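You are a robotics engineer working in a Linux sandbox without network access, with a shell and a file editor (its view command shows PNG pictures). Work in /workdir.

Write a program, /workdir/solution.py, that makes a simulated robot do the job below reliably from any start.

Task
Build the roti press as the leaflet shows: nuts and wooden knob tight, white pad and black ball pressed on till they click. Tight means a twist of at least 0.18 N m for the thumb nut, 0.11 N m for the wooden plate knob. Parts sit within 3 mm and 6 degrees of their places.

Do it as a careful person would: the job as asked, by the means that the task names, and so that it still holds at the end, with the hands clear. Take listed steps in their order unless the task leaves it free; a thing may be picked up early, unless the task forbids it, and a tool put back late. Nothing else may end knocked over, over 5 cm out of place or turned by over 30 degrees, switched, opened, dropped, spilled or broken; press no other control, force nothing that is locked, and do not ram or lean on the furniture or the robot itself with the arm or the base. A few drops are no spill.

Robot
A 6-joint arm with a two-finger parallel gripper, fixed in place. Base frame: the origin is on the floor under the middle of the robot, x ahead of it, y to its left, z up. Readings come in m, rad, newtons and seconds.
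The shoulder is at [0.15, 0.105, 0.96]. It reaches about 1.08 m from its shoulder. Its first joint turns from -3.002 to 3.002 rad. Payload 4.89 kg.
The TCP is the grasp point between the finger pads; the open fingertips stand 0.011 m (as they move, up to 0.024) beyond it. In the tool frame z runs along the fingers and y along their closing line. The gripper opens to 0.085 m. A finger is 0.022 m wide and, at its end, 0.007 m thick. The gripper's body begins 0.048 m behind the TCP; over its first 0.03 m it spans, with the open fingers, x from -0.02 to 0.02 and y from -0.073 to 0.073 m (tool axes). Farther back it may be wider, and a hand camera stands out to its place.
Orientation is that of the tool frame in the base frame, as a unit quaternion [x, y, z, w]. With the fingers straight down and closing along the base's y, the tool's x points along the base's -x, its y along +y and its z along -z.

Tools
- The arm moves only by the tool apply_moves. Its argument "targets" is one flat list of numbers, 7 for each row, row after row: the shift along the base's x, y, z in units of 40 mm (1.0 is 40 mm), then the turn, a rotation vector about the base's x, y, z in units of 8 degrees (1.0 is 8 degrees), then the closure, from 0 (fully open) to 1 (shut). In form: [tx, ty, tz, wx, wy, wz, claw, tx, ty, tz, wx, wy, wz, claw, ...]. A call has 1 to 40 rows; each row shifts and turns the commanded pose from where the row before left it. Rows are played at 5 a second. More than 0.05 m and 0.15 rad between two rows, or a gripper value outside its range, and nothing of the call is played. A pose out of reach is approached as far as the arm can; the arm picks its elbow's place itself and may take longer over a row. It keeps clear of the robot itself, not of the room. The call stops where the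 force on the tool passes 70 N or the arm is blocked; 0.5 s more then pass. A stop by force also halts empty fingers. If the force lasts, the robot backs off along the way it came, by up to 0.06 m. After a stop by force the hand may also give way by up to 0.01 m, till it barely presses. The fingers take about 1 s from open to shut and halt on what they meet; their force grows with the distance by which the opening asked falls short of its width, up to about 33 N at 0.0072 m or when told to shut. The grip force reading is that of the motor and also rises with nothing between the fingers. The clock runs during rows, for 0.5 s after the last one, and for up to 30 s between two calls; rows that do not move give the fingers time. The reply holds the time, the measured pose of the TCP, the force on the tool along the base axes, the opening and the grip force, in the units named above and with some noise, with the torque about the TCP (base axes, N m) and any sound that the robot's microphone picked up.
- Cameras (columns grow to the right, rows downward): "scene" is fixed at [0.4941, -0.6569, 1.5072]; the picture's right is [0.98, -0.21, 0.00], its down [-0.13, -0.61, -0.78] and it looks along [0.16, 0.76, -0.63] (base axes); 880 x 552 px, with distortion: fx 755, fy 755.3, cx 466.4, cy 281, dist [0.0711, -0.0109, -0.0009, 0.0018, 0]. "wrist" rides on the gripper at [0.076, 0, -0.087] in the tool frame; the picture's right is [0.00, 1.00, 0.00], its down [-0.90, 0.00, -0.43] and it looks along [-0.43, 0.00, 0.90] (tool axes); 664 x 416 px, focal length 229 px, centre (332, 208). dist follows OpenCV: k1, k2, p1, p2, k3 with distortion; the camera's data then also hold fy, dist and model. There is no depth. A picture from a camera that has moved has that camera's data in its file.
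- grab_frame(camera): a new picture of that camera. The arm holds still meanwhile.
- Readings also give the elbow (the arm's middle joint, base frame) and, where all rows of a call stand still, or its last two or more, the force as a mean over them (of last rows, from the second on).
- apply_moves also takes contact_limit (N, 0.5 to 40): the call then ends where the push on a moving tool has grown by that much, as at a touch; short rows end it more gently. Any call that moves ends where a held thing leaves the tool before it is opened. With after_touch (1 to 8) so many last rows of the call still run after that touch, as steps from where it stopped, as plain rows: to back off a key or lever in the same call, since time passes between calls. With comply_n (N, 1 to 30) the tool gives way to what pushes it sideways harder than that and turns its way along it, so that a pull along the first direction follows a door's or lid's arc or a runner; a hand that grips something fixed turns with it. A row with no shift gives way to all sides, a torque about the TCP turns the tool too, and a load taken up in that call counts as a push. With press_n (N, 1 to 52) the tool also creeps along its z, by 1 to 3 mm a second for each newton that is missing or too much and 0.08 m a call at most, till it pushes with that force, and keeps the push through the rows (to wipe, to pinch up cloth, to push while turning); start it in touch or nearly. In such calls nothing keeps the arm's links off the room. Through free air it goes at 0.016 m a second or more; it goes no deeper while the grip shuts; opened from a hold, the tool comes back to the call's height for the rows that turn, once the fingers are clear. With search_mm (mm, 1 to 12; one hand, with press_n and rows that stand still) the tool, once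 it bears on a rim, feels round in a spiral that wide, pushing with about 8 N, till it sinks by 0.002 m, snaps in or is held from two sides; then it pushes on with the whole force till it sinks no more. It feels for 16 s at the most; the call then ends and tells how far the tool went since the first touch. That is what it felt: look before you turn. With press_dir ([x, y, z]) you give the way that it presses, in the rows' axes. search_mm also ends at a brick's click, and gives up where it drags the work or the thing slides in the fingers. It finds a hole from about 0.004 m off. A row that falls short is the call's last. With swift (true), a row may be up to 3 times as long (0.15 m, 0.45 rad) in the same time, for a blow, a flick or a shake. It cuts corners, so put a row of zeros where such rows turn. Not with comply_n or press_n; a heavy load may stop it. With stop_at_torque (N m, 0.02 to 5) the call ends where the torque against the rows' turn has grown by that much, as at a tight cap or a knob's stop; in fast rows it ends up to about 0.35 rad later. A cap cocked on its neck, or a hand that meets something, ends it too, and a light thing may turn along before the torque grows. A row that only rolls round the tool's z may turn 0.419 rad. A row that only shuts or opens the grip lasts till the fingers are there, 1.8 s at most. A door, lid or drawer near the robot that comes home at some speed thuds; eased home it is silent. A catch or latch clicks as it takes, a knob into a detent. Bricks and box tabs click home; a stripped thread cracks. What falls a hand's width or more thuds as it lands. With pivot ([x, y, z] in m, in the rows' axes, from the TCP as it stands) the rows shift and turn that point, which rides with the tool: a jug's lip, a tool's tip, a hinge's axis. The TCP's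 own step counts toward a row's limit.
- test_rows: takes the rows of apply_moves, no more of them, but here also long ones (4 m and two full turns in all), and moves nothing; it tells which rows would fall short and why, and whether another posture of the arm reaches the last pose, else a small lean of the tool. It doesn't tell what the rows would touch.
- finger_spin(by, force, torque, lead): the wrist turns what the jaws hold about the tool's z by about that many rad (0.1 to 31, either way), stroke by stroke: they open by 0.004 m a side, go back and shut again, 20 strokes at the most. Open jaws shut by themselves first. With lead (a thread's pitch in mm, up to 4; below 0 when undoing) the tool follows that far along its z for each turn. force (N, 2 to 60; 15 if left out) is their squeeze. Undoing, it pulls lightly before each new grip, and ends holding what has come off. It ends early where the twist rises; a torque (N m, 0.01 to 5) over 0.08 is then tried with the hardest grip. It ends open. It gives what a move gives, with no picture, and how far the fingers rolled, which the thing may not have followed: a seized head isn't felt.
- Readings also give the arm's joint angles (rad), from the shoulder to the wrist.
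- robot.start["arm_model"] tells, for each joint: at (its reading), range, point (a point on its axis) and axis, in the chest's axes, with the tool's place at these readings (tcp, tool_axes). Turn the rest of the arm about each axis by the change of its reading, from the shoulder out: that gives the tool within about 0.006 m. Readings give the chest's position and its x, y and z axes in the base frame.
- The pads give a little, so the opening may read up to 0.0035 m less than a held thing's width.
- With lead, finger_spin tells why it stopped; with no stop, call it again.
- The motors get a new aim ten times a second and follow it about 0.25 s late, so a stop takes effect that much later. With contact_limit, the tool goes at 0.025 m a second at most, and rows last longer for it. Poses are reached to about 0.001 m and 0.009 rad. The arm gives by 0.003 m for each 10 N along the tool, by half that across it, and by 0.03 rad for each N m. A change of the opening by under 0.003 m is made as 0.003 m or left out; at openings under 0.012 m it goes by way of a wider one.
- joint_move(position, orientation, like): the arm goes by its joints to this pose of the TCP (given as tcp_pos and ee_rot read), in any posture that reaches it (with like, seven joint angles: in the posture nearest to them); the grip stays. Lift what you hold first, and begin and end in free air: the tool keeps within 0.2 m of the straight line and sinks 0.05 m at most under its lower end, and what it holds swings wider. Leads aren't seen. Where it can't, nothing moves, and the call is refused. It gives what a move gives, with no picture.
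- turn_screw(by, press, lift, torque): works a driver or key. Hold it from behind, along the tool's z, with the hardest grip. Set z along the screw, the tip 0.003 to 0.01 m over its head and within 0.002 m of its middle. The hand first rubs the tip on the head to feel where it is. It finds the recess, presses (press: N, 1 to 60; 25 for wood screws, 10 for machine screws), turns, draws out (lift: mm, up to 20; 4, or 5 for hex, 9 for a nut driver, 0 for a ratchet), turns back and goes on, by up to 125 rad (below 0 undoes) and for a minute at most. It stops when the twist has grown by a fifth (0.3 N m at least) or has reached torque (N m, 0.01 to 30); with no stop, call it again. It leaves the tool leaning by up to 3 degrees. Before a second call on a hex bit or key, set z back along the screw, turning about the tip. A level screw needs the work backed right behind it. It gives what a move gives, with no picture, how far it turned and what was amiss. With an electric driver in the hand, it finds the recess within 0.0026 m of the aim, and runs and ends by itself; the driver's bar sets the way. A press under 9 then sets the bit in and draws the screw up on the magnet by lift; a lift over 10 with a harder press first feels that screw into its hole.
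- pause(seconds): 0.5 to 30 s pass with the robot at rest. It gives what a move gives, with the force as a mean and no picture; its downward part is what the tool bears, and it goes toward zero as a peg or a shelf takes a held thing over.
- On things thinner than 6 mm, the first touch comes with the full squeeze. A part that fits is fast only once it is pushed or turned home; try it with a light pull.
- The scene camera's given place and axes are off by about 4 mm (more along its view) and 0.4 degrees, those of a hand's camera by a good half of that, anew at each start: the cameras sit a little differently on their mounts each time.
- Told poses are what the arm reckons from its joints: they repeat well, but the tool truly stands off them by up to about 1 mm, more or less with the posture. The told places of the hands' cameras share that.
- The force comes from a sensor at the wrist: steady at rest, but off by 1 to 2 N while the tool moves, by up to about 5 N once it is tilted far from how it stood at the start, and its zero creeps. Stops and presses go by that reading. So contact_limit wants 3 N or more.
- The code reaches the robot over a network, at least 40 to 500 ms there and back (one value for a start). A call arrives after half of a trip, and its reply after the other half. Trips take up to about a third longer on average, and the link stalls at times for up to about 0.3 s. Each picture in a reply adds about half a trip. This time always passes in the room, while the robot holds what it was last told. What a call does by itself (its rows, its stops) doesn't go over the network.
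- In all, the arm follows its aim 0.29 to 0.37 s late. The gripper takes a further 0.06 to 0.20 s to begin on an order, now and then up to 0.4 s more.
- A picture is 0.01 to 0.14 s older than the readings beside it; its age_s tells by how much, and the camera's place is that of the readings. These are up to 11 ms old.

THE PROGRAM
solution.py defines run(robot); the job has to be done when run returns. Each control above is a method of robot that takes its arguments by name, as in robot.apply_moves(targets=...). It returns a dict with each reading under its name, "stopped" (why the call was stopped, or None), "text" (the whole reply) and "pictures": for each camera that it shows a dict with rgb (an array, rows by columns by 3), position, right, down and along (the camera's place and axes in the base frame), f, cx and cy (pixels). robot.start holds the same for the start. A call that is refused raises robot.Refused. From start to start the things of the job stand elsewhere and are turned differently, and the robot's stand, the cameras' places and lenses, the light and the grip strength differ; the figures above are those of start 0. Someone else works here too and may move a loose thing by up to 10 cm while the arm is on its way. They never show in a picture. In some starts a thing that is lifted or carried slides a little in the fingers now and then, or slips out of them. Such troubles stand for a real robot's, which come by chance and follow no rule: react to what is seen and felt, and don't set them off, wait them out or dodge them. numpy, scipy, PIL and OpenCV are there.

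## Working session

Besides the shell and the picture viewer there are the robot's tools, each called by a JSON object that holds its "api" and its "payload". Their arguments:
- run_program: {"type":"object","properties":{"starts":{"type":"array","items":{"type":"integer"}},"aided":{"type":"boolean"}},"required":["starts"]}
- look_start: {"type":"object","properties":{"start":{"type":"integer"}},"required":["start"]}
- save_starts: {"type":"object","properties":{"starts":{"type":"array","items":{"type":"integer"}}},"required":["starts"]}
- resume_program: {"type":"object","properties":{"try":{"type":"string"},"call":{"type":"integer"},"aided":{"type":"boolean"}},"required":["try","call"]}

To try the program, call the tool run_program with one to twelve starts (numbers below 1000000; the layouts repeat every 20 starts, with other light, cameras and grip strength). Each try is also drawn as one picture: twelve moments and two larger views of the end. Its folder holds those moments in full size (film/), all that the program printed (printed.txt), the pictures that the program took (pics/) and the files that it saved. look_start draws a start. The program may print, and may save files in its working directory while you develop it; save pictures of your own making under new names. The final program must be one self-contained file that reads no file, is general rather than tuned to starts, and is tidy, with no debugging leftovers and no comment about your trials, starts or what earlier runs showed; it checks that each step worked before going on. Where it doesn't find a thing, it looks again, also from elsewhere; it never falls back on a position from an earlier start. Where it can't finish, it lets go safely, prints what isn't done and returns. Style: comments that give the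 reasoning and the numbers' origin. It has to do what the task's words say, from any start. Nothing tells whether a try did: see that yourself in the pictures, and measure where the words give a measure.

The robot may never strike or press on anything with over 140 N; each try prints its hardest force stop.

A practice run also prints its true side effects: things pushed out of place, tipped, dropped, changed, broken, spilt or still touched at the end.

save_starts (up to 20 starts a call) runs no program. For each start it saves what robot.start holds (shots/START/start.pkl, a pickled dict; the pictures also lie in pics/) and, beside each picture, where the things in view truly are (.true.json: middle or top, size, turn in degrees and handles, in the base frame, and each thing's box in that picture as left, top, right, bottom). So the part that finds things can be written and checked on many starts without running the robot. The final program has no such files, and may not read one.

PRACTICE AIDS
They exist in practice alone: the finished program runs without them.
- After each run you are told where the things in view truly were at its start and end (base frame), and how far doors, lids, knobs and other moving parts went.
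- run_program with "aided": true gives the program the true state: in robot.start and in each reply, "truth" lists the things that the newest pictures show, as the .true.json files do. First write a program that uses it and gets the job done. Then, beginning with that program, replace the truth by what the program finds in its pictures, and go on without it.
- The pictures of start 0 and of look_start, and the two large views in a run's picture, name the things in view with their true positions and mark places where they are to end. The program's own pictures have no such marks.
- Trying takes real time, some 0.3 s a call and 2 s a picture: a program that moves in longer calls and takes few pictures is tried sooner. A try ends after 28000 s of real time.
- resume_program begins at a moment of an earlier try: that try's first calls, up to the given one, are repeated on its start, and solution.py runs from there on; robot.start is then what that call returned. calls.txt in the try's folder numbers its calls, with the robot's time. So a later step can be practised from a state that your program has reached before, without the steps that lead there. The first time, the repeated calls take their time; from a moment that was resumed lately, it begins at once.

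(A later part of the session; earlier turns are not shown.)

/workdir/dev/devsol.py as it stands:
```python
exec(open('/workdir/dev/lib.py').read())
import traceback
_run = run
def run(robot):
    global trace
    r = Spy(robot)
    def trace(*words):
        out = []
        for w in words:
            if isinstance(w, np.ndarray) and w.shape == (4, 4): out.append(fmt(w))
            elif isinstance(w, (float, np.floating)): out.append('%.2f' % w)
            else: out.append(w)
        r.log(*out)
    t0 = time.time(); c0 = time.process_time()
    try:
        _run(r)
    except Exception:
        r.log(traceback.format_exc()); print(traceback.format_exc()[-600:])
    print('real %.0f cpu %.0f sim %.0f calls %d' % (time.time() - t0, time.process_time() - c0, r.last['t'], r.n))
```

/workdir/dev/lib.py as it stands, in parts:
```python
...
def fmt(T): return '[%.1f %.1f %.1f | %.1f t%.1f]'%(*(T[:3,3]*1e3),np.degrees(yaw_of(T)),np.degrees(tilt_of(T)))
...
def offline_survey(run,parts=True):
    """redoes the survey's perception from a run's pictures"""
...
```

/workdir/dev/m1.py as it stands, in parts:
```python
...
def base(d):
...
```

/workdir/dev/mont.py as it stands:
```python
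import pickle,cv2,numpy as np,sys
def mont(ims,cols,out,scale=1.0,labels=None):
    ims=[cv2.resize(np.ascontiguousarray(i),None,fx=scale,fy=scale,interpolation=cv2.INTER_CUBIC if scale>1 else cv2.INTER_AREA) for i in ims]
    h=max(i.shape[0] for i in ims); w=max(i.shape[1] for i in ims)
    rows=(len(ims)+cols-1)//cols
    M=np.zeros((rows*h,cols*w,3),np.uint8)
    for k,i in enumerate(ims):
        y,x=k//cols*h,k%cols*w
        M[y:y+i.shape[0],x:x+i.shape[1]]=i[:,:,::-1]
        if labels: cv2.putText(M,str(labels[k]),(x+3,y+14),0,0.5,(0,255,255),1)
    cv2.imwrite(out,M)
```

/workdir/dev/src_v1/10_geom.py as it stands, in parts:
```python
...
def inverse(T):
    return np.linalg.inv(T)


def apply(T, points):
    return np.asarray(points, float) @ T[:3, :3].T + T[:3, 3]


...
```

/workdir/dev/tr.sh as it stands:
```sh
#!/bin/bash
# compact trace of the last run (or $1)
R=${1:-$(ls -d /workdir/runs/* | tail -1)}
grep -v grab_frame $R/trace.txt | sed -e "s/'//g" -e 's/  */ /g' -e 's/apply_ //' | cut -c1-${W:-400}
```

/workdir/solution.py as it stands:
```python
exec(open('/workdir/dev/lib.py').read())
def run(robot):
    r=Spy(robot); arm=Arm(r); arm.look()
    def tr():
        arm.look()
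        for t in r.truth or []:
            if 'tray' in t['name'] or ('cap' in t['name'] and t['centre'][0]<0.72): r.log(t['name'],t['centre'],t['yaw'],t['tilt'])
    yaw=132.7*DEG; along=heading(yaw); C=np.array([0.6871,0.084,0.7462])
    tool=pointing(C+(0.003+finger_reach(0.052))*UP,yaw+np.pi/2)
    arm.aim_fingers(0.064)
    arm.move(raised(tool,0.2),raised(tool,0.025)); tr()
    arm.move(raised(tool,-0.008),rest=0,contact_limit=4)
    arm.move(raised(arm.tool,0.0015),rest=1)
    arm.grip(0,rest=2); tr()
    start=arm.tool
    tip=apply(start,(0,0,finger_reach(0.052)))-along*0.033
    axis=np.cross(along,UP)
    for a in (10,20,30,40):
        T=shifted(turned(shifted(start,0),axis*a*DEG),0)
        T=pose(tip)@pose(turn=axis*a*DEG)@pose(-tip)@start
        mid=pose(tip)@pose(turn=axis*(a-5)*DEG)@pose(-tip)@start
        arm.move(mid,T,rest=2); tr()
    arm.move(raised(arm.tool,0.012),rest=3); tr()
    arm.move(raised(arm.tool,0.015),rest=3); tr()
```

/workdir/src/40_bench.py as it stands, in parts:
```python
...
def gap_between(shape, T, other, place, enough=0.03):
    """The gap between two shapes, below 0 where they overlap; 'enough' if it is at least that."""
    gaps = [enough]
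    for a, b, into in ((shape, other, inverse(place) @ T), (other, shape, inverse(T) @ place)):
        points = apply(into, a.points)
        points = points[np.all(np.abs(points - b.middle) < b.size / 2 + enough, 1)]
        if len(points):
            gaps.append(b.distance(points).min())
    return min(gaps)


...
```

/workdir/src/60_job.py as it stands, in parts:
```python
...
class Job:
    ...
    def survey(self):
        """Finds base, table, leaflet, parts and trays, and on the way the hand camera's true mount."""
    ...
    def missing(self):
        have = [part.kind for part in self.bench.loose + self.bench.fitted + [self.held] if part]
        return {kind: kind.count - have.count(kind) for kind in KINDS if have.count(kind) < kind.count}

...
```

View /workdir/v/m.png

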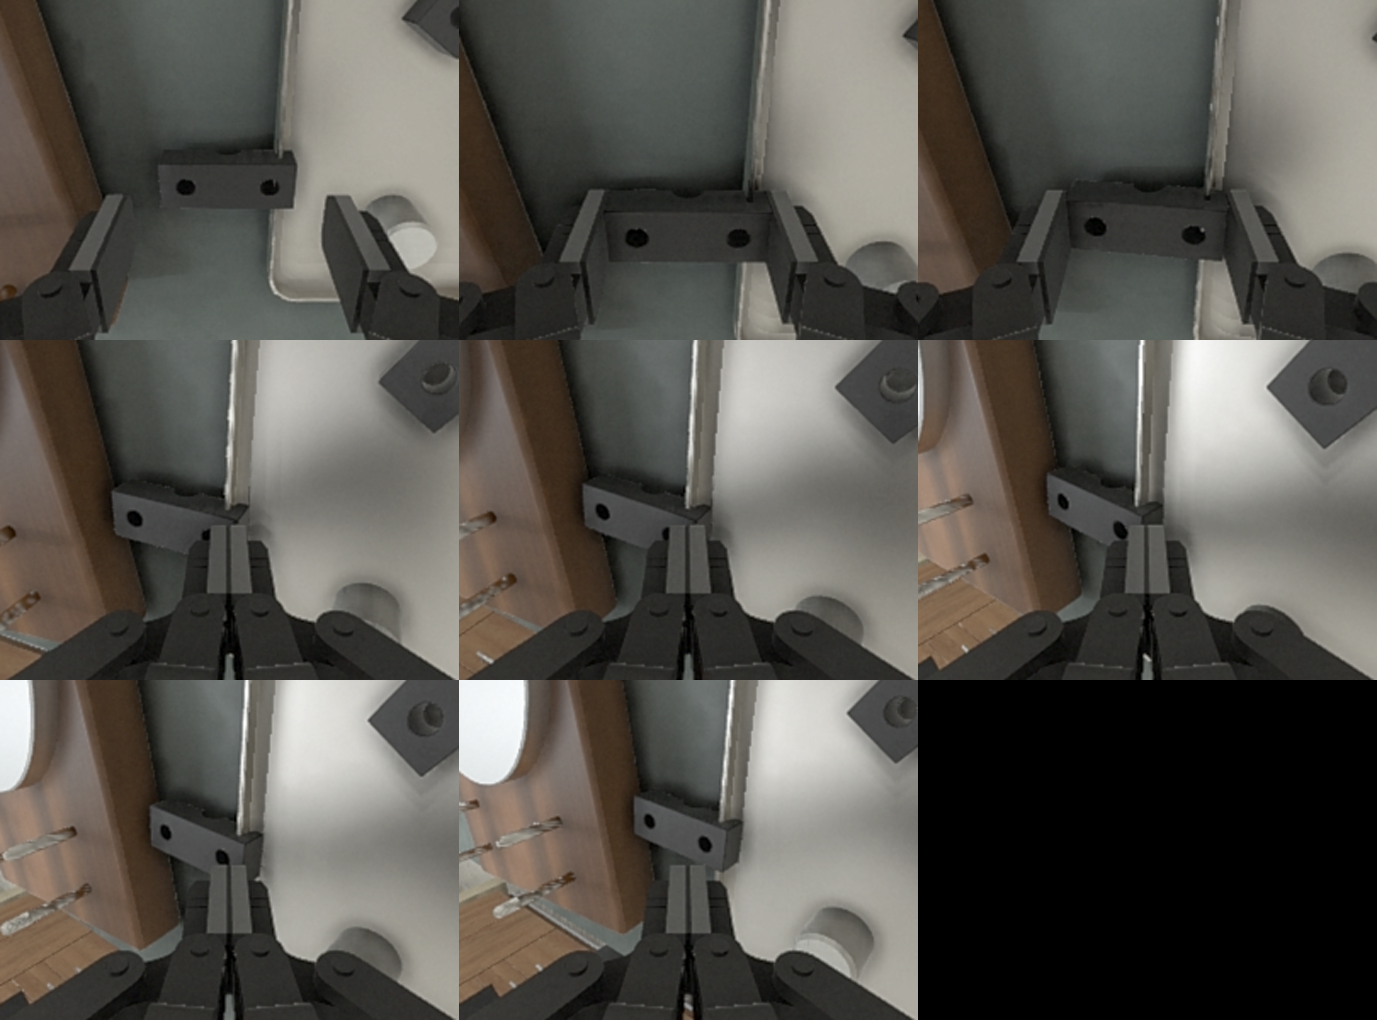

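```bash
cd /workdir && for r in 011_start3 009_start6 011_start7 011_start8; do echo $r; W=200 dev/tr.sh runs/$r | grep -B1 -A1 '^ gripped' | grep -v '^--' | awk '{ if ($0 ~ /gripped/) next; match($0,/F \[[^]]*\]/); f=substr($0,RSTART,RLENGTH); match($0,/w[0-9.]*\//); printf "%s %s %s", f, substr($0,RSTART,RLENGTH), (++n%2? " -> ":"\n")}' ; done 2>&1 | head -70
```

```text
011_start3
F [0.37 0.3 0.25] w52.1/  -> F [ 0.2 0.6 -0.6] w52.1/ 
F [0.51 0.4 0.2 ] w20.1/  -> F [ 0.6 0.2 -0.7] w20.1/ 
F [0.5 0.24 0.29] w14.1/  -> F [ 0.7 0. -5.8] w14.1/ 
F [0.53 0.14 0.18] w52.1/  -> F [ 0.5 0.3 -0.4] w52.1/ 
F [0.16 0.38 0.22] w52.1/  -> F [ 0. 0. -0.4] w52.1/ 
F [0.25 0.21 0.16] w25.8/  -> F [ 0.1 0.2 -1.1] w25.8/ 
F [0.54 0.05 0.19] w25.8/  -> F [ 0.6 0.1 -1.4] w25.8/ 
F [ 0.32 -0.08 -0.21] w27.0/  -> F [ 0.1 0.3 -0.7] w27.0/ 
F [0.22 0.11 0.71] w23.2/  -> F [ 0.4 0.1 -1. ] w23.2/ 
F [ 0.5 0.32 -0.07] w52.1/  -> F [ 0.3 0.5 -1.2] w52.1/ 
009_start6
F [-0.06 0.92 -0.53] w20.1/  -> F [-0.7 0.8 -0.8] w20.1/ 
F [0.44 0.9 0.02] w20.1/  -> F [-0.3 0.2 -1. ] w20.1/ 
F [-0.18 1.11 0.3 ] w52.1/  -> F [ 0.2 0.2 -0.9] w52.1/ 
F [ 0.13 0.49 -0.12] w13.9/  -> F [ 0.3 0.6 -6.2] w13.9/ 
F [0.19 0.82 0.07] w52.1/  -> F [ 0.2 0. -1.5] w52.1/ 
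F [-0.27 0.73 -0.14] w52.1/  -> F [ 0. 1.2 -1.3] w52.1/ 
F [-0.12 1.05 -0.41] w26.1/  -> F [ 0.8 0.4 -1.3] w26.1/ 
F [-0.02 1.15 0.03] w26.1/  -> F [-0.2 1.3 -1.1] w26.1/ 
F [-0.24 0.51 0.06] w28.1/  -> F [ 0.4 0.7 -0.5] w27.1/ 
F [0.06 0.34 0.16] w24.1/  -> F [0.4 0.9 0.1] w24.1/ 
F [-0.29 0.46 0.54] w20.1/  -> F [-0.2 0.6 -0.6] w20.1/ 
F [0.8 1.08 0.04] w52.1/  -> F [ 0. 0.3 -0.2] w52.1/ 
F [-0.31 0.3 0.31] w13.9/  -> F [ 0.2 1.4 -2.3] w13.9/ 
F [-0.34 1.02 0.72] w20.1/  -> F [0.9 0.3 0. ] w20.1/ 
F [-0.05 1.08 -0.09] w52.1/  -> F [ 0.2 0.9 -1.1] w52.1/ 
F [-0.04 0.95 -0.24] w20.1/  -> F [-0.1 0.7 -1.2] w20.1/ 
F [-0.06 1.24 0.26] w52.1/  -> F [ 0.2 0.7 -0.4] w52.1/ 
F [ 1.08 -0.65 5.4 ] w25.1/  -> F [-0.5 1. -0.7] w25.1/ 
F [0.13 1.33 4.48] w25.7/  -> F [0.1 1.3 3. ] w25.7/ 
F [-0.31 1.53 -0.09] w25.7/  -> F [-0.1 1.6 -0.8] w25.7/ 
F [ 0.01 1. -0.33] w30.7/  -> F [-0.1 1.2 -0.6] w30.7/ 
011_start7
F [ 0.36 -0.39 0.56] w20.0/  -> F [ 0.4 -0.1 0.2] w20.0/ 
F [ 0.18 -0.18 0.71] w20.0/  -> F [ 0.1 -0.7 0.5] w20.0/ 
F [ 0.9 -0.53 0.58] w14.0/  -> F [ 0.4 -0.5 -5.1] w14.0/ 
F [ 0.54 -0.15 0.98] w52.0/  -> F [ 0.8 -0.1 0.5] w52.0/ 
F [ 0.25 -0.64 1.15] w52.0/  -> F [ 0.6 -0.5 0.2] w52.0/ 
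F [ 0.49 -0.39 1.2 ] w25.2/  -> F [ 0.9 -0.5 -0.2] w25.2/ 
F [ 0.07 -0.78 0.94] w25.2/  -> F [ 0.9 -1.3 0.1] w25.2/ 
F [ 0.82 -0.75 0.62] w28.0/  -> F [ 0.5 -1.1 0. ] w28.0/ 
011_start8
F [0.68 0.28 1.06] w20.1/  -> F [0.1 0.4 0.1] w20.1/ 
F [0.11 0.07 1.08] w52.0/  -> F [-0.1 0.8 0.8] w52.0/ 
F [-0.2 -0.19 1.35] w13.9/  -> F [ 0.2 -0.1 -4.5] w13.9/ 
F [0.09 0.51 0.57] w52.0/  -> F [0. 0.5 0.3] w52.0/ 
F [-0.29 -0.04 0.93] w52.0/  -> F [-0.6 0.1 0.3] w52.0/ 
F [-0.64 -0.04 1.11] w25.8/  -> F [0.4 0. 0.1] w25.8/ 
F [-0.38 0.14 1.33] w25.8/  -> F [-0.4 -0.4 -0.1] w25.8/ 
F [-0.27 -0.12 1.09] w26.9/  -> F [-0.4 -0.4 0.1] w26.9/ 
```

```bash
cd /workdir && python3 - <<'E'
p='src/40_bench.py'; s=open(p).read()
s=s.replace("""        points = apply(into, a.points)
        points = points[""","""        points = apply(into, np.vstack([a.points, a.corners[0].mean(0)]))
        points = points[""")
open(p,'w').write(s)
E
cat > dev/exp_survey.py <<'E'
exec(open('/workdir/dev/devsol.py').read())
def _run(robot):
    job=Job(robot); job.survey(); b=job.bench
    for p in b.loose: trace('part',p.kind.name,p.T,p.score)
    print('missing',[k.name for k in job.missing()],'trays',len(b.trays),'low',[(p.kind.name,round(p.score,2)) for p in b.loose if p.score<0.65])
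E
cp dev/exp_survey.py solution.py
```

```text
(no output)
```

{"api": "run_program", "payload": {"starts": [9,10,11,12,13,14,15,16,17,18,19,4], "aided": true}}

```text
start 9: the program ran to its end; ended at 56 s after 29 calls; force stops 0; side effects: none; picture: runs/013_start9/film.png
truly, at the start (base frame, m): roti press base middle [0.414, 0.246, 0.792], turned 147.0 degrees; upper press plate middle [0.16, 0.553, 0.757], turned -137.0 degrees; press lever middle [0.264, 0.513, 0.757], turned 43.0 degrees; low bearing block middle [0.68, 0.175, 0.754], turned -48.0 degrees; bearing cap middle [0.575, 0.103, 0.75], turned 46.0 degrees; low bearing block middle [0.75, 0.112, 0.754], turned -65.0 degrees; bearing cap middle [0.648, 0.033, 0.75], turned -44.0 degrees; tall bearing block middle [0.899, 0.248, 0.764], turned 156.0 degrees; bearing cap middle [0.636, 0.132, 0.75], turned -46.0 degrees; tall bearing block middle [0.851, 0.204, 0.764], turned -73.0 degrees; bearing cap middle [0.692, 0.076, 0.75], turned -48.0 degrees; thumb nut middle [0.703, -0.023, 0.751], turned 135.0 degrees; thumb nut middle [0.747, 0.021, 0.751], turned 135.0 degrees; thumb nut middle [0.802, 0.055, 0.751], turned 82.0 degrees; thumb nut middle [0.834, 0.109, 0.751], turned 135.0 degrees; pressure pad middle [0.549, 0.044, 0.754], turned 135.0 degrees
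truly, at the end (base frame, m): roti press base middle [0.414, 0.246, 0.792], turned 147.0 degrees; upper press plate middle [0.16, 0.553, 0.757], turned -137.0 degrees; press lever middle [0.264, 0.513, 0.757], turned 43.0 degrees; low bearing block middle [0.68, 0.175, 0.754], turned -48.0 degrees; bearing cap middle [0.575, 0.103, 0.75], turned 46.0 degrees; low bearing block middle [0.75, 0.112, 0.754], turned -65.0 degrees; bearing cap middle [0.648, 0.033, 0.75], turned -44.0 degrees; tall bearing block middle [0.899, 0.248, 0.764], turned 156.0 degrees; bearing cap middle [0.636, 0.132, 0.75], turned -46.0 degrees; tall bearing block middle [0.851, 0.204, 0.764], turned -73.0 degrees; bearing cap middle [0.692, 0.076, 0.75], turned -48.0 degrees; thumb nut middle [0.703, -0.023, 0.751], turned 135.0 degrees; thumb nut middle [0.747, 0.021, 0.751], turned 135.0 degrees; thumb nut middle [0.802, 0.055, 0.751], turned 82.0 degrees; thumb nut middle [0.834, 0.109, 0.751], turned 135.0 degrees; pressure pad middle [0.549, 0.044, 0.754], turned 135.0 degrees
missing [] trays 2 low []
real 153 cpu 27 sim 55 calls 29

start 10: the program ran to its end; ended at 51 s after 29 calls; force stops 0; side effects: none; picture: runs/013_start10/film.png
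truly, at the start (base frame, m): roti press base middle [0.405, 0.205, 0.792], turned -163.0 degrees; upper press plate middle [0.139, 0.432, 0.757], turned -132.0 degrees; press lever middle [0.247, 0.401, 0.757], turned 48.0 degrees; low bearing block middle [0.668, 0.053, 0.754], turned -60.0 degrees; bearing cap middle [0.555, -0.008, 0.75], turned -91.0 degrees; low bearing block middle [0.709, -0.004, 0.754], turned 137.0 degrees; bearing cap middle [0.612, -0.074, 0.75], turned -44.0 degrees; tall bearing block middle [0.79, 0.026, 0.768], turned 18.0 degrees; bearing cap middle [0.601, 0.025, 0.75], turned -46.0 degrees; tall bearing block middle [0.778, 0.143, 0.764], turned -14.0 degrees; bearing cap middle [0.656, -0.03, 0.75], turned -48.0 degrees; thumb nut middle [0.668, -0.129, 0.751], turned 135.0 degrees; thumb nut middle [0.711, -0.085, 0.751], turned 135.0 degrees; thumb nut middle [0.628, 0.095, 0.751], turned -161.0 degrees; thumb nut middle [0.791, -0.048, 0.751], turned 107.0 degrees; pressure pad middle [0.513, -0.062, 0.754], turned 135.0 degrees
truly, at the end (base frame, m): roti press base middle [0.405, 0.205, 0.792], turned -163.0 degrees; upper press plate middle [0.139, 0.432, 0.757], turned -132.0 degrees; press lever middle [0.247, 0.401, 0.757], turned 48.0 degrees; low bearing block middle [0.668, 0.053, 0.754], turned -60.0 degrees; bearing cap middle [0.555, -0.008, 0.75], turned -91.0 degrees; low bearing block middle [0.709, -0.004, 0.754], turned 137.0 degrees; bearing cap middle [0.612, -0.074, 0.75], turned -44.0 degrees; tall bearing block middle [0.79, 0.026, 0.768], turned 18.0 degrees; bearing cap middle [0.601, 0.025, 0.75], turned -46.0 degrees; tall bearing block middle [0.778, 0.143, 0.764], turned -14.0 degrees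; bearing cap middle [0.656, -0.03, 0.75], turned -48.0 degrees; thumb nut middle [0.668, -0.129, 0.751], turned 135.0 degrees; thumb nut middle [0.711, -0.085, 0.751], turned 135.0 degrees; thumb nut middle [0.628, 0.095, 0.751], turned -161.0 degrees; thumb nut middle [0.791, -0.048, 0.751], turned 107.0 degrees; pressure pad middle [0.513, -0.062, 0.754], turned 135.0 degrees
missing [] trays 2 low [('lever', np.float64(0.62))]
real 128 cpu 22 sim 51 calls 29

start 11: the program ran to its end; ended at 53 s after 29 calls; force stops 0; side effects: none; picture: runs/013_start11/film.png
truly, at the start (base frame, m): roti press base middle [0.587, 0.204, 0.792], turned -130.0 degrees; upper press plate middle [0.304, 0.478, 0.757], turned -136.0 degrees; press lever middle [0.41, 0.441, 0.757], turned 44.0 degrees; low bearing block middle [1.038, 0.164, 0.75], turned -69.0 degrees; bearing cap middle [0.699, 0.052, 0.75], turned -42.0 degrees; low bearing block middle [0.793, 0.117, 0.754], turned 128.0 degrees; bearing cap middle [0.754, -0.003, 0.75], turned -44.0 degrees; tall bearing block middle [0.83, 0.184, 0.768], turned -44.0 degrees; bearing cap middle [0.73, 0.091, 0.75], turned 159.0 degrees; tall bearing block middle [0.93, 0.117, 0.768], turned 125.0 degrees; bearing cap middle [0.798, 0.041, 0.75], turned -48.0 degrees; thumb nut middle [0.809, -0.058, 0.751], turned 135.0 degrees; thumb nut middle [0.853, -0.014, 0.751], turned 135.0 degrees; thumb nut middle [0.875, 0.042, 0.751], turned -129.0 degrees; thumb nut middle [0.952, 0.052, 0.751], turned -39.0 degrees; pressure pad middle [0.655, 0.008, 0.754], turned 135.0 degrees
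truly, at the end (base frame, m): roti press base middle [0.587, 0.204, 0.792], turned -130.0 degrees; upper press plate middle [0.304, 0.478, 0.757], turned -136.0 degrees; press lever middle [0.41, 0.441, 0.757], turned 44.0 degrees; low bearing block middle [1.038, 0.164, 0.75], turned -69.0 degrees; bearing cap middle [0.699, 0.052, 0.75], turned -42.0 degrees; low bearing block middle [0.793, 0.117, 0.754], turned 128.0 degrees; bearing cap middle [0.754, -0.003, 0.75], turned -44.0 degrees; tall bearing block middle [0.83, 0.184, 0.768], turned -44.0 degrees; bearing cap middle [0.73, 0.091, 0.75], turned 159.0 degrees; tall bearing block middle [0.93, 0.117, 0.768], turned 125.0 degrees; bearing cap middle [0.798, 0.041, 0.75], turned -48.0 degrees; thumb nut middle [0.809, -0.058, 0.751], turned 135.0 degrees; thumb nut middle [0.853, -0.014, 0.751], turned 135.0 degrees; thumb nut middle [0.875, 0.042, 0.751], turned -129.0 degrees; thumb nut middle [0.952, 0.052, 0.751], turned -39.0 degrees; pressure pad middle [0.655, 0.008, 0.754], turned 135.0 degrees
missing [] trays 2 low []
real 138 cpu 25 sim 53 calls 29

start 12: the program ran to its end; ended at 51 s after 29 calls; force stops 0; side effects: none; picture: runs/013_start12/film.png
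truly, at the start (base frame, m): roti press base middle [0.514, 0.193, 0.792], turned 35.0 degrees; upper press plate middle [0.223, 0.382, 0.757], turned -131.0 degrees; press lever middle [0.332, 0.355, 0.757], turned 49.0 degrees; low bearing block middle [1.039, 0.092, 0.75], turned -17.0 degrees; bearing cap middle [0.658, -0.047, 0.75], turned -41.0 degrees; low bearing block middle [0.8, -0.012, 0.754], turned -45.0 degrees; bearing cap middle [0.714, -0.101, 0.75], turned -43.0 degrees; tall bearing block middle [0.954, 0.064, 0.764], turned 96.0 degrees; bearing cap middle [0.701, -0.002, 0.75], turned -45.0 degrees; tall bearing block middle [0.785, 0.114, 0.768], turned -67.0 degrees; bearing cap middle [0.757, -0.057, 0.75], turned -47.0 degrees; thumb nut middle [0.77, -0.155, 0.751], turned 136.0 degrees; thumb nut middle [0.813, -0.111, 0.751], turned 136.0 degrees; thumb nut middle [0.856, -0.066, 0.751], turned 136.0 degrees; thumb nut middle [0.745, 0.051, 0.751], turned 44.0 degrees; pressure pad middle [0.615, -0.091, 0.754], turned 136.0 degrees
truly, at the end (base frame, m): roti press base middle [0.514, 0.193, 0.792], turned 35.0 degrees; upper press plate middle [0.223, 0.382, 0.757], turned -131.0 degrees; press lever middle [0.332, 0.355, 0.757], turned 49.0 degrees; low bearing block middle [1.039, 0.092, 0.75], turned -17.0 degrees; bearing cap middle [0.658, -0.047, 0.75], turned -41.0 degrees; low bearing block middle [0.8, -0.012, 0.754], turned -45.0 degrees; bearing cap middle [0.714, -0.101, 0.75], turned -43.0 degrees; tall bearing block middle [0.954, 0.064, 0.764], turned 96.0 degrees; bearing cap middle [0.701, -0.002, 0.75], turned -45.0 degrees; tall bearing block middle [0.785, 0.114, 0.768], turned -67.0 degrees; bearing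 cap middle [0.757, -0.057, 0.75], turned -47.0 degrees; thumb nut middle [0.77, -0.155, 0.751], turned 136.0 degrees; thumb nut middle [0.813, -0.111, 0.751], turned 136.0 degrees; thumb nut middle [0.856, -0.066, 0.751], turned 136.0 degrees; thumb nut middle [0.745, 0.051, 0.751], turned 44.0 degrees; pressure pad middle [0.615, -0.091, 0.754], turned 136.0 degrees
missing [] trays 2 low []
real 130 cpu 23 sim 51 calls 29

start 13: the program ran to its end; ended at 57 s after 29 calls; force stops 0; side effects: none; picture: runs/013_start13/film.png
truly, at the start (base frame, m): roti press base middle [0.505, 0.282, 0.792], turned -141.0 degrees; upper press plate middle [0.249, 0.448, 0.757], turned -137.0 degrees; press lever middle [0.354, 0.41, 0.757], turned 43.0 degrees; low bearing block middle [0.751, 0.094, 0.754], turned -46.0 degrees; bearing cap middle [0.666, 0.003, 0.75], turned -40.0 degrees; low bearing block middle [0.808, 0.04, 0.754], turned -44.0 degrees; bearing cap middle [0.722, -0.05, 0.75], turned -42.0 degrees; tall bearing block middle [0.747, 0.226, 0.764], turned 23.0 degrees; bearing cap middle [0.706, 0.058, 0.75], turned 137.0 degrees; tall bearing block middle [0.962, 0.115, 0.764], turned 34.0 degrees; bearing cap middle [0.765, -0.005, 0.75], turned -46.0 degrees; thumb nut middle [0.779, -0.104, 0.751], turned 137.0 degrees; thumb nut middle [0.822, -0.059, 0.751], turned 137.0 degrees; thumb nut middle [0.843, -0.001, 0.751], turned -137.0 degrees; thumb nut middle [0.902, 0.017, 0.751], turned -158.0 degrees; pressure pad middle [0.623, -0.042, 0.754], turned 137.0 degrees
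truly, at the end (base frame, m): roti press base middle [0.505, 0.282, 0.792], turned -141.0 degrees; upper press plate middle [0.249, 0.448, 0.757], turned -137.0 degrees; press lever middle [0.354, 0.41, 0.757], turned 43.0 degrees; low bearing block middle [0.751, 0.094, 0.754], turned -46.0 degrees; bearing cap middle [0.666, 0.003, 0.75], turned -40.0 degrees; low bearing block middle [0.808, 0.04, 0.754], turned -44.0 degrees; bearing cap middle [0.722, -0.05, 0.75], turned -42.0 degrees; tall bearing block middle [0.747, 0.226, 0.764], turned 23.0 degrees; bearing cap middle [0.706, 0.058, 0.75], turned 137.0 degrees; tall bearing block middle [0.962, 0.115, 0.764], turned 34.0 degrees; bearing cap middle [0.765, -0.005, 0.75], turned -46.0 degrees; thumb nut middle [0.779, -0.104, 0.751], turned 137.0 degrees; thumb nut middle [0.822, -0.059, 0.751], turned 137.0 degrees; thumb nut middle [0.843, -0.001, 0.751], turned -137.0 degrees; thumb nut middle [0.902, 0.017, 0.751], turned -158.0 degrees; pressure pad middle [0.623, -0.042, 0.754], turned 137.0 degrees
missing [] trays 2 low []
real 136 cpu 27 sim 56 calls 29

start 14: the program ran to its end; ended at 56 s after 29 calls; force stops 0; side effects: none; picture: runs/013_start14/film.png
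truly, at the start (base frame, m): roti press base middle [0.537, 0.308, 0.792], turned -43.0 degrees; upper press plate middle [0.208, 0.519, 0.757], turned -147.0 degrees; press lever middle [0.305, 0.463, 0.757], turned 33.0 degrees; low bearing block middle [0.716, 0.14, 0.754], turned -48.0 degrees; bearing cap middle [0.479, 0.136, 0.746], turned -166.0 degrees; low bearing block middle [0.771, 0.085, 0.754], turned -46.0 degrees; bearing cap middle [0.683, -0.003, 0.75], turned -44.0 degrees; tall bearing block middle [0.934, 0.263, 0.764], turned -96.0 degrees; bearing cap middle [0.648, 0.122, 0.75], turned 39.0 degrees; tall bearing block middle [0.775, 0.154, 0.768], turned -129.0 degrees; bearing cap middle [0.727, 0.041, 0.75], turned -48.0 degrees; thumb nut middle [0.738, -0.058, 0.751], turned 135.0 degrees; thumb nut middle [0.782, -0.014, 0.751], turned 135.0 degrees; thumb nut middle [0.856, 0.009, 0.751], turned 171.0 degrees; thumb nut middle [0.985, 0.127, 0.747], turned -110.0 degrees; pressure pad middle [0.584, 0.008, 0.754], turned 135.0 degrees
truly, at the end (base frame, m): roti press base middle [0.537, 0.308, 0.792], turned -43.0 degrees; upper press plate middle [0.208, 0.519, 0.757], turned -147.0 degrees; press lever middle [0.305, 0.463, 0.757], turned 33.0 degrees; low bearing block middle [0.716, 0.14, 0.754], turned -48.0 degrees; bearing cap middle [0.479, 0.136, 0.746], turned -166.0 degrees; low bearing block middle [0.771, 0.085, 0.754], turned -46.0 degrees; bearing cap middle [0.683, -0.003, 0.75], turned -44.0 degrees; tall bearing block middle [0.934, 0.263, 0.764], turned -96.0 degrees; bearing cap middle [0.648, 0.122, 0.75], turned 39.0 degrees; tall bearing block middle [0.775, 0.154, 0.768], turned -129.0 degrees; bearing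 cap middle [0.727, 0.041, 0.75], turned -48.0 degrees; thumb nut middle [0.738, -0.058, 0.751], turned 135.0 degrees; thumb nut middle [0.782, -0.014, 0.751], turned 135.0 degrees; thumb nut middle [0.856, 0.009, 0.751], turned 171.0 degrees; thumb nut middle [0.985, 0.127, 0.747], turned -110.0 degrees; pressure pad middle [0.584, 0.008, 0.754], turned 135.0 degrees
missing [] trays 2 low []
real 136 cpu 26 sim 56 calls 29

start 15: the program ran to its end; ended at 53 s after 27 calls; force stops 0; side effects: none; picture: runs/013_start15/film.png
truly, at the start (base frame, m): roti press base middle [0.601, 0.1, 0.792], turned -154.0 degrees; upper press plate middle [0.308, 0.326, 0.757], turned -129.0 degrees; press lever middle [0.417, 0.303, 0.757], turned 51.0 degrees; low bearing block middle [0.786, -0.001, 0.754], turned -48.0 degrees; bearing cap middle [0.699, -0.089, 0.75], turned -42.0 degrees; low bearing block middle [0.833, -0.04, 0.754], turned 57.0 degrees; bearing cap middle [0.754, -0.144, 0.75], turned -44.0 degrees; tall bearing block middle [0.995, 0.081, 0.764], turned -43.0 degrees; bearing cap middle [0.742, -0.045, 0.75], turned -46.0 degrees; tall bearing block middle [0.885, -0.013, 0.768], turned -42.0 degrees; bearing cap middle [0.798, -0.1, 0.75], turned -48.0 degrees; thumb nut middle [0.809, -0.199, 0.751], turned 135.0 degrees; thumb nut middle [0.853, -0.156, 0.751], turned 135.0 degrees; thumb nut middle [1.061, 0.017, 0.747], turned 159.0 degrees; thumb nut middle [0.907, -0.127, 0.751], turned -95.0 degrees; pressure pad middle [0.655, -0.133, 0.754], turned 135.0 degrees
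truly, at the end (base frame, m): roti press base middle [0.601, 0.1, 0.792], turned -154.0 degrees; upper press plate middle [0.308, 0.326, 0.757], turned -129.0 degrees; press lever middle [0.417, 0.303, 0.757], turned 51.0 degrees; low bearing block middle [0.786, -0.001, 0.754], turned -48.0 degrees; bearing cap middle [0.699, -0.089, 0.75], turned -42.0 degrees; low bearing block middle [0.833, -0.04, 0.754], turned 57.0 degrees; bearing cap middle [0.754, -0.144, 0.75], turned -44.0 degrees; tall bearing block middle [0.995, 0.081, 0.764], turned -43.0 degrees; bearing cap middle [0.742, -0.045, 0.75], turned -46.0 degrees; tall bearing block middle [0.885, -0.013, 0.768], turned -42.0 degrees; bearing cap middle [0.798, -0.1, 0.75], turned -48.0 degrees; thumb nut middle [0.809, -0.199, 0.751], turned 135.0 degrees; thumb nut middle [0.853, -0.156, 0.751], turned 135.0 degrees; thumb nut middle [1.061, 0.017, 0.747], turned 159.0 degrees; thumb nut middle [0.907, -0.127, 0.751], turned -95.0 degrees; pressure pad middle [0.655, -0.133, 0.754], turned 135.0 degrees
missing [] trays 2 low []
real 135 cpu 23 sim 53 calls 27

start 16: the program ran to its end; ended at 53 s after 29 calls; force stops 0; side effects: none; picture: runs/013_start16/film.png
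truly, at the start (base frame, m): roti press base middle [0.551, 0.296, 0.792], turned 61.0 degrees; upper press plate middle [0.247, 0.513, 0.757], turned -128.0 degrees; press lever middle [0.357, 0.49, 0.757], turned 52.0 degrees; low bearing block middle [0.751, 0.175, 0.754], turned -48.0 degrees; bearing cap middle [0.67, 0.103, 0.75], turned 146.0 degrees; low bearing block middle [0.806, 0.12, 0.754], turned -46.0 degrees; bearing cap middle [0.718, 0.033, 0.75], turned -44.0 degrees; tall bearing block middle [1.005, 0.265, 0.764], turned -50.0 degrees; bearing cap middle [0.707, 0.132, 0.75], turned -46.0 degrees; tall bearing block middle [0.848, 0.299, 0.764], turned -169.0 degrees; bearing cap middle [0.762, 0.076, 0.75], turned -48.0 degrees; thumb nut middle [0.774, -0.023, 0.751], turned 135.0 degrees; thumb nut middle [0.817, 0.021, 0.751], turned 135.0 degrees; thumb nut middle [0.918, 0.096, 0.751], turned -157.0 degrees; thumb nut middle [1.007, 0.145, 0.747], turned 20.0 degrees; pressure pad middle [0.619, 0.044, 0.754], turned 135.0 degrees
truly, at the end (base frame, m): roti press base middle [0.551, 0.296, 0.792], turned 61.0 degrees; upper press plate middle [0.247, 0.513, 0.757], turned -128.0 degrees; press lever middle [0.357, 0.49, 0.757], turned 52.0 degrees; low bearing block middle [0.751, 0.175, 0.754], turned -48.0 degrees; bearing cap middle [0.67, 0.103, 0.75], turned 146.0 degrees; low bearing block middle [0.806, 0.12, 0.754], turned -46.0 degrees; bearing cap middle [0.718, 0.033, 0.75], turned -44.0 degrees; tall bearing block middle [1.005, 0.265, 0.764], turned -50.0 degrees; bearing cap middle [0.707, 0.132, 0.75], turned -46.0 degrees; tall bearing block middle [0.848, 0.299, 0.764], turned -169.0 degrees; bearing cap middle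 [0.762, 0.076, 0.75], turned -48.0 degrees; thumb nut middle [0.774, -0.023, 0.751], turned 135.0 degrees; thumb nut middle [0.817, 0.021, 0.751], turned 135.0 degrees; thumb nut middle [0.918, 0.096, 0.751], turned -157.0 degrees; thumb nut middle [1.007, 0.145, 0.747], turned 20.0 degrees; pressure pad middle [0.619, 0.044, 0.754], turned 135.0 degrees
missing [] trays 2 low []
real 146 cpu 27 sim 53 calls 29

start 17: the program ran to its end; ended at 58 s after 29 calls; force stops 0; side effects: none; picture: runs/013_start17/film.png
truly, at the start (base frame, m): roti press base middle [0.571, 0.345, 0.792], turned -40.0 degrees; upper press plate middle [0.233, 0.523, 0.757], turned -138.0 degrees; press lever middle [0.337, 0.483, 0.757], turned 42.0 degrees; low bearing block middle [0.756, 0.167, 0.754], turned -50.0 degrees; bearing cap middle [0.568, 0.127, 0.746], turned -111.0 degrees; low bearing block middle [0.809, 0.11, 0.754], turned -48.0 degrees; bearing cap middle [0.718, 0.026, 0.75], turned -46.0 degrees; tall bearing block middle [0.773, 0.212, 0.768], turned 147.0 degrees; bearing cap middle [0.48, 0.192, 0.746], turned -116.0 degrees; tall bearing block middle [0.957, 0.311, 0.764], turned -36.0 degrees; bearing cap middle [0.764, 0.068, 0.75], turned -50.0 degrees; thumb nut middle [0.771, -0.032, 0.751], turned 133.0 degrees; thumb nut middle [0.817, 0.011, 0.751], turned 133.0 degrees; thumb nut middle [0.862, 0.053, 0.751], turned 133.0 degrees; thumb nut middle [1.015, 0.179, 0.747], turned 61.0 degrees; pressure pad middle [0.62, 0.041, 0.754], turned 133.0 degrees
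truly, at the end (base frame, m): roti press base middle [0.571, 0.345, 0.792], turned -40.0 degrees; upper press plate middle [0.233, 0.523, 0.757], turned -138.0 degrees; press lever middle [0.337, 0.483, 0.757], turned 42.0 degrees; low bearing block middle [0.756, 0.167, 0.754], turned -50.0 degrees; bearing cap middle [0.568, 0.127, 0.746], turned -111.0 degrees; low bearing block middle [0.809, 0.11, 0.754], turned -48.0 degrees; bearing cap middle [0.718, 0.026, 0.75], turned -46.0 degrees; tall bearing block middle [0.773, 0.212, 0.768], turned 147.0 degrees; bearing cap middle [0.48, 0.192, 0.746], turned -116.0 degrees; tall bearing block middle [0.957, 0.311, 0.764], turned -36.0 degrees; bearing cap middle [0.764, 0.068, 0.75], turned -50.0 degrees; thumb nut middle [0.771, -0.032, 0.751], turned 133.0 degrees; thumb nut middle [0.817, 0.011, 0.751], turned 133.0 degrees; thumb nut middle [0.862, 0.053, 0.751], turned 133.0 degrees; thumb nut middle [1.015, 0.179, 0.747], turned 61.0 degrees; pressure pad middle [0.62, 0.041, 0.754], turned 133.0 degrees
missing [] trays 2 low []
real 138 cpu 28 sim 57 calls 29

start 18: the program ran to its end; ended at 63 s after 29 calls; force stops 0; side effects: none; picture: runs/013_start18/film.png
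truly, at the start (base frame, m): roti press base middle [0.625, 0.186, 0.792], turned -36.0 degrees; upper press plate middle [0.304, 0.387, 0.757], turned -131.0 degrees; press lever middle [0.412, 0.359, 0.757], turned 49.0 degrees; low bearing block middle [0.822, 0.034, 0.754], turned -48.0 degrees; bearing cap middle [0.734, -0.054, 0.75], turned -42.0 degrees; low bearing block middle [0.877, -0.021, 0.754], turned -46.0 degrees; bearing cap middle [0.789, -0.109, 0.75], turned -44.0 degrees; tall bearing block middle [0.865, 0.078, 0.768], turned -44.0 degrees; bearing cap middle [0.778, -0.01, 0.75], turned -46.0 degrees; tall bearing block middle [1.0, 0.143, 0.764], turned -136.0 degrees; bearing cap middle [0.833, -0.065, 0.75], turned -48.0 degrees; thumb nut middle [0.844, -0.164, 0.751], turned 135.0 degrees; thumb nut middle [0.888, -0.12, 0.751], turned 135.0 degrees; thumb nut middle [0.932, -0.076, 0.751], turned 135.0 degrees; thumb nut middle [0.976, -0.033, 0.751], turned 135.0 degrees; pressure pad middle [0.69, -0.098, 0.754], turned 135.0 degrees
truly, at the end (base frame, m): roti press base middle [0.625, 0.186, 0.792], turned -36.0 degrees; upper press plate middle [0.304, 0.387, 0.757], turned -131.0 degrees; press lever middle [0.412, 0.359, 0.757], turned 49.0 degrees; low bearing block middle [0.822, 0.034, 0.754], turned -48.0 degrees; bearing cap middle [0.734, -0.054, 0.75], turned -42.0 degrees; low bearing block middle [0.877, -0.021, 0.754], turned -46.0 degrees; bearing cap middle [0.789, -0.109, 0.75], turned -44.0 degrees; tall bearing block middle [0.865, 0.078, 0.768], turned -44.0 degrees; bearing cap middle [0.778, -0.01, 0.75], turned -46.0 degrees; tall bearing block middle [1.0, 0.143, 0.764], turned -136.0 degrees;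 bearing cap middle [0.833, -0.065, 0.75], turned -48.0 degrees; thumb nut middle [0.844, -0.164, 0.751], turned 135.0 degrees; thumb nut middle [0.888, -0.12, 0.751], turned 135.0 degrees; thumb nut middle [0.932, -0.076, 0.751], turned 135.0 degrees; thumb nut middle [0.976, -0.033, 0.751], turned 135.0 degrees; pressure pad middle [0.69, -0.098, 0.754], turned 135.0 degrees
missing [] trays 2 low []
real 155 cpu 25 sim 62 calls 29

start 19: the program ran to its end; ended at 69 s after 29 calls; force stops 0; side effects: none; picture: runs/013_start19/film.png
truly, at the start (base frame, m): roti press base middle [0.483, 0.236, 0.792], turned -140.0 degrees; upper press plate middle [0.249, 0.419, 0.757], turned -134.0 degrees; press lever middle [0.356, 0.385, 0.757], turned 46.0 degrees; low bearing block middle [0.752, 0.114, 0.754], turned -39.0 degrees; bearing cap middle [0.552, 0.076, 0.746], turned 37.0 degrees; low bearing block middle [0.872, -0.004, 0.754], turned 10.0 degrees; bearing cap middle [0.718, -0.038, 0.75], turned -44.0 degrees; tall bearing block middle [0.797, 0.162, 0.768], turned -50.0 degrees; bearing cap middle [0.707, 0.061, 0.75], turned -46.0 degrees; tall bearing block middle [0.93, 0.209, 0.764], turned 32.0 degrees; bearing cap middle [0.762, 0.006, 0.75], turned -48.0 degrees; thumb nut middle [0.774, -0.093, 0.751], turned 135.0 degrees; thumb nut middle [0.817, -0.05, 0.751], turned 135.0 degrees; thumb nut middle [0.99, 0.091, 0.747], turned -71.0 degrees; thumb nut middle [0.905, 0.038, 0.751], turned 135.0 degrees; pressure pad middle [0.619, -0.027, 0.754], turned 135.0 degrees
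truly, at the end (base frame, m): roti press base middle [0.483, 0.236, 0.792], turned -140.0 degrees; upper press plate middle [0.249, 0.419, 0.757], turned -134.0 degrees; press lever middle [0.356, 0.385, 0.757], turned 46.0 degrees; low bearing block middle [0.752, 0.114, 0.754], turned -39.0 degrees; bearing cap middle [0.552, 0.076, 0.746], turned 37.0 degrees; low bearing block middle [0.872, -0.004, 0.754], turned 10.0 degrees; bearing cap middle [0.718, -0.038, 0.75], turned -44.0 degrees; tall bearing block middle [0.797, 0.162, 0.768], turned -50.0 degrees; bearing cap middle [0.707, 0.061, 0.75], turned -46.0 degrees; tall bearing block middle [0.93, 0.209, 0.764], turned 32.0 degrees; bearing cap middle [0.762, 0.006, 0.75], turned -48.0 degrees; thumb nut middle [0.774, -0.093, 0.751], turned 135.0 degrees; thumb nut middle [0.817, -0.05, 0.751], turned 135.0 degrees; thumb nut middle [0.99, 0.091, 0.747], turned -71.0 degrees; thumb nut middle [0.905, 0.038, 0.751], turned 135.0 degrees; pressure pad middle [0.619, -0.027, 0.754], turned 135.0 degrees
missing [] trays 2 low []
real 142 cpu 23 sim 68 calls 29

start 4: the program ran to its end; ended at 56 s after 29 calls; force stops 0; side effects: none; picture: runs/013_start4/film.png
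truly, at the start (base frame, m): roti press base middle [0.482, 0.326, 0.792], turned -44.0 degrees; upper press plate middle [0.17, 0.511, 0.757], turned -131.0 degrees; press lever middle [0.278, 0.484, 0.757], turned 49.0 degrees; low bearing block middle [0.675, 0.18, 0.754], turned -52.0 degrees; bearing cap middle [0.505, 0.138, 0.746], turned 132.0 degrees; low bearing block middle [0.726, 0.121, 0.754], turned -50.0 degrees; bearing cap middle [0.633, 0.039, 0.75], turned -48.0 degrees; tall bearing block middle [0.872, 0.256, 0.764], turned 35.0 degrees; bearing cap middle [0.615, 0.145, 0.75], turned -60.0 degrees; tall bearing block middle [0.743, 0.177, 0.768], turned -81.0 degrees; bearing cap middle [0.679, 0.08, 0.75], turned -52.0 degrees; thumb nut middle [0.684, -0.019, 0.751], turned 131.0 degrees; thumb nut middle [0.731, 0.021, 0.751], turned 131.0 degrees; thumb nut middle [0.777, 0.062, 0.751], turned 131.0 degrees; thumb nut middle [0.832, 0.083, 0.751], turned -151.0 degrees; pressure pad middle [0.535, 0.057, 0.754], turned 131.0 degrees
truly, at the end (base frame, m): roti press base middle [0.482, 0.326, 0.792], turned -44.0 degrees; upper press plate middle [0.17, 0.511, 0.757], turned -131.0 degrees; press lever middle [0.278, 0.484, 0.757], turned 49.0 degrees; low bearing block middle [0.675, 0.18, 0.754], turned -52.0 degrees; bearing cap middle [0.505, 0.138, 0.746], turned 132.0 degrees; low bearing block middle [0.726, 0.121, 0.754], turned -50.0 degrees; bearing cap middle [0.633, 0.039, 0.75], turned -48.0 degrees; tall bearing block middle [0.872, 0.256, 0.764], turned 35.0 degrees; bearing cap middle [0.615, 0.145, 0.75], turned -60.0 degrees; tall bearing block middle [0.743, 0.177, 0.768], turned -81.0 degrees; bearing cap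 middle [0.679, 0.08, 0.75], turned -52.0 degrees; thumb nut middle [0.684, -0.019, 0.751], turned 131.0 degrees; thumb nut middle [0.731, 0.021, 0.751], turned 131.0 degrees; thumb nut middle [0.777, 0.062, 0.751], turned 131.0 degrees; thumb nut middle [0.832, 0.083, 0.751], turned -151.0 degrees; pressure pad middle [0.535, 0.057, 0.754], turned 131.0 degrees
missing [] trays 2 low []
real 132 cpu 25 sim 55 calls 29
```

```bash
cd /workdir && cat dev/t_plan.py; cat > dev/mkbench.py <<'E'
exec(open('/workdir/dev/lib.py').read())
RUN={0:'009',1:'009',2:'009',6:'009',3:'011',5:'011',7:'011',8:'011'}
for s in map(int,sys.argv[1:]):
    b,views,M=offline_survey('runs/%s_start%d'%(RUN.get(s,'013'),s))
    d=dict(base=b.base.T,level=b.level,area=b.area,white=b.white,leaf=[t.T for t in b.leaflets],trays=[t.T for t in b.trays],loose=[(p.kind.name,p.T) for p in b.loose])
    pickle.dump(d,open('dev/b%d.pkl'%s,'wb'))
    out=[]
    for p in b.loose:
        for t in b.trays:
            g=gap_between(p.shape,p.T,t.shape,t.T)
            if g<1*MM and p.kind not in(PLATE,LEVER):
                q=apply(inverse(t.T),apply(p.T,p.shape.points)); 
                e=np.maximum(np.abs(q[:,0])-0.1655,np.abs(q[:,1])-0.130)
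                out.append('%s %s gap %.1f edge %.1f..%.1f z%.1f'%(p.kind.name,fmt(p.T),g*1e3,e.min()*1e3,e.max()*1e3,(p.T[2,3]-b.level)*1e3))
    print(s,len(b.loose),'min score %.2f'%min(p.score for p in b.loose),*out,sep='\n     ' if out else ' ',flush=True)
E
export OMP_NUM_THREADS=1 OPENBLAS_NUM_THREADS=1; (python3 dev/mkbench.py 0 1 2 3 4 5 6 7 8 9 > /tmp/a.txt 2>&1 &  python3 dev/mkbench.py 10 11 12 13 14 15 16 17 18 19 > /tmp/b.txt 2>&1; wait); cat /tmp/a.txt /tmp/b.txt
```

```text
exec(open('/workdir/dev/t_survey.py').read().split("if __name__")[0])
import pickle, traceback
def surveyed(s):
    f=f'/workdir/dev/bench{s}.pkl'
    if not os.path.exists(f):
        V=views_of(f'runs/008_start{s}'); vs=[V[k] for k in V]; vs=[v for v in vs if v.opening]
        b=Bench(); T=b.find_base(vs[:4],np.array([0.55,0.2,0]),[0.74]); b.calibrate(vs,T); b.find_leaflet(vs); [b.mask_leaflet(v) for v in vs]; b.find_table(vs)
        b.find_parts(vs,{k:k.count for k in KINDS},b.base.T[:3,3],0.7); b.find_trays(vs)
        pickle.dump((b.level,b.area,b.base.T,[t.T for t in b.leaflets],[t.T for t in b.trays],[(KINDS.index(p.kind),p.T) for p in b.loose]),open(f,'wb'))
    d=pickle.load(open(f,'rb')); b=Bench(); b.level,b.area=d[:2]; b.base=Thing(BASE_SHAPE,d[2]); b.leaflets=[Thing(LEAFLET_SHAPE,T) for T in d[3]]
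    b.trays=[Thing(TRAY_SHAPE,T) for T in d[4]]; b.loose=[Thing(KINDS[k].shape,T,KINDS[k]) for k,T in d[5]]
    for p in b.loose: p.T[2,3]=b.floor(p.middle)
    return b
class Fake:
    def __init__(s,start): s.start=start; s.T=pose(start['tcp_pos'],Rotation.from_quat(start['ee_rot']).as_rotvec()); s.t=0; s.w=0.085; s.job=None; s.width=0
    def reply(s,text=''):
        return dict(tcp_pos=s.T[:3,3].copy(),ee_rot=Rotation.from_matrix(s.T[:3,:3]).as_quat(),gripper_width=s.w,stopped=None,text=text,**{'joint angles':[s.job.arm.posture(s.T)[1]]})
    def apply_moves(s,targets,**kw):
        for r in np.reshape(targets,(-1,7)):
            s.T=shifted(turned(s.T,r[3:6]*8*DEG),r[:3]*0.04); s.t+=0.2; s.w=max(0.085*(1-r[6]),s.width)
            if s.job.arm.stretch(s.T)>0.004: print('   out of reach',s.job.arm.stretch(s.T))
        s.t+=0.8
        return s.reply('heard: snap' if 'press_n' in kw else '')
    def finger_spin(s,**kw): s.t+=20; return s.reply('rose to the torque')
class FV:
    def __init__(s,T): s.tool=T; s.clear=True
    def outline(s,*a,**k): return np.True_
def refine(views,shape,T,*a,**k): return T,0.9
def scan(views,shape,poses,*a,**k): return 0.9,poses[0]
VERB=0
def trace(*w):
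    if w[0] in ('set down','TROUBLE') or VERB: print('  ',*[fmt(x) if isinstance(x,np.ndarray) and x.shape==(4,4) else x for x in w])
for s in map(int,sys.argv[1:]):
    from importlib import reload
    ns={}
    if not os.path.exists(f'/workdir/dev/bench{s}.pkl'):
        os.system(f'cd /workdir && python3 -c "exec(open(\'dev/t_plan.py\').read().split(\'class Fake\')[0]); surveyed({s})"')
    r=Fake(pickle.load(open(f'/workdir/shots/{s}/start.pkl','rb'))); j=Job(r); r.job=j; j.bench=j.plan.bench=surveyed(s)
    j.arm.look=lambda:FV(j.arm.tool); j.bench.judge=lambda v,k,T,*a:(T,0.9); j.survey=lambda:0
    j.look_again=lambda at:0; j.rolled=lambda *a:(np.eye(4),0)
    pk=j.pick
    def pick(part,choose):
        g=choose(); r.width=g.width; T=g.onto(part.T)
        print('   %s lean %.0f q6 %.0f w%.0f/%.0f'%(part.kind.name,np.degrees(np.pi-tilt_of(T)),np.degrees(j.arm.posture(T)[1]),g.width*1e3,g.opening*1e3),end=';') if g.cost>0.9 else 0
        return pk(part,choose)
    j.pick=pick
    t=time.time()
    try: j.build()
    except Exception: traceback.print_exc()
    print('\nstart',s,'done',j.done,'sim',round(r.t),'cpu',round(time.time()-t))
0
     17
     min score 0.57
     cap [770.9 82.2 743.9 | 150.8 t0.0] gap -3.7 edge -58.4..-3.7 z3.7
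     thumb nut [986.6 6.7 741.6 | 0.0 t0.0] gap 0.9 edge -35.6..-9.9 z1.4
1 17 min score 0.81
2
     17
     min score 0.74
     tall block [872.2 7.8 744.5 | 39.2 t0.0] gap 0.6 edge -63.1..-9.6 z4.3
3
     17
     min score 0.70
     cap [742.2 123.4 743.8 | 133.7 t0.0] gap -2.8 edge -58.0..-6.2 z3.7
     thumb nut [995.6 123.0 743.2 | 0.0 t0.0] gap -4.4 edge -30.1..-4.3 z3.1
4
     17
     min score 0.69
     cap [504.1 136.0 740.5 | 131.8 t0.0] gap 0.8 edge 0.8..52.5 z-0.4
5
     17
     min score 0.71
     cap [687.5 84.3 745.8 | 132.5 t0.0] gap -4.7 edge -7.4..44.0 z5.2
6
     17
     min score 0.79
     thumb nut [906.6 -2.2 743.0 | 0.0 t0.0] gap 0.1 edge -34.8..-9.1 z3.0
7
     17
     min score 0.66
     thumb nut [920.1 -137.6 743.9 | 0.0 t0.0] gap -3.8 edge -29.5..-3.8 z3.7
     cap [682.9 -60.4 744.2 | 33.5 t0.0] gap -2.7 edge -35.6..-6.3 z3.9
8
     17
     min score 0.66
     cap [775.6 17.3 744.1 | 108.9 t0.0] gap -3.9 edge -58.4..-3.8 z3.9
9 17 min score 0.75
10
     17
     min score 0.68
     tall block [788.5 25.9 743.5 | 18.2 t0.0] gap -4.2 edge -59.3..-4.2 z3.5
     thumb nut [789.1 -48.4 743.7 | 0.0 t0.0] gap -0.8 edge -34.0..-8.2 z3.6
11
     17
     min score 0.67
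     tall block [930.9 115.9 744.7 | 125.3 t0.0] gap -4.1 edge -32.6..-4.2 z4.1
12
     17
     min score 0.72
     tall block [784.3 113.1 744.5 | 112.5 t0.0] gap -4.1 edge -43.0..-3.6 z4.0
13 17 min score 0.75
14
     17
     min score 0.77
     thumb nut [857.2 7.4 743.6 | 0.0 t0.0] gap -4.0 edge -28.6..-2.8 z3.5
     cap [649.1 121.1 744.0 | 39.2 t0.0] gap -4.5 edge -29.0..-4.5 z3.9
15 17 min score 0.73
16 17 min score 0.72
17
     17
     min score 0.75
     tall block [772.6 211.5 743.8 | 146.9 t0.0] gap -4.0 edge -58.6..-3.6 z3.6
18 17 min score 0.72
19 17 min score 0.69
```

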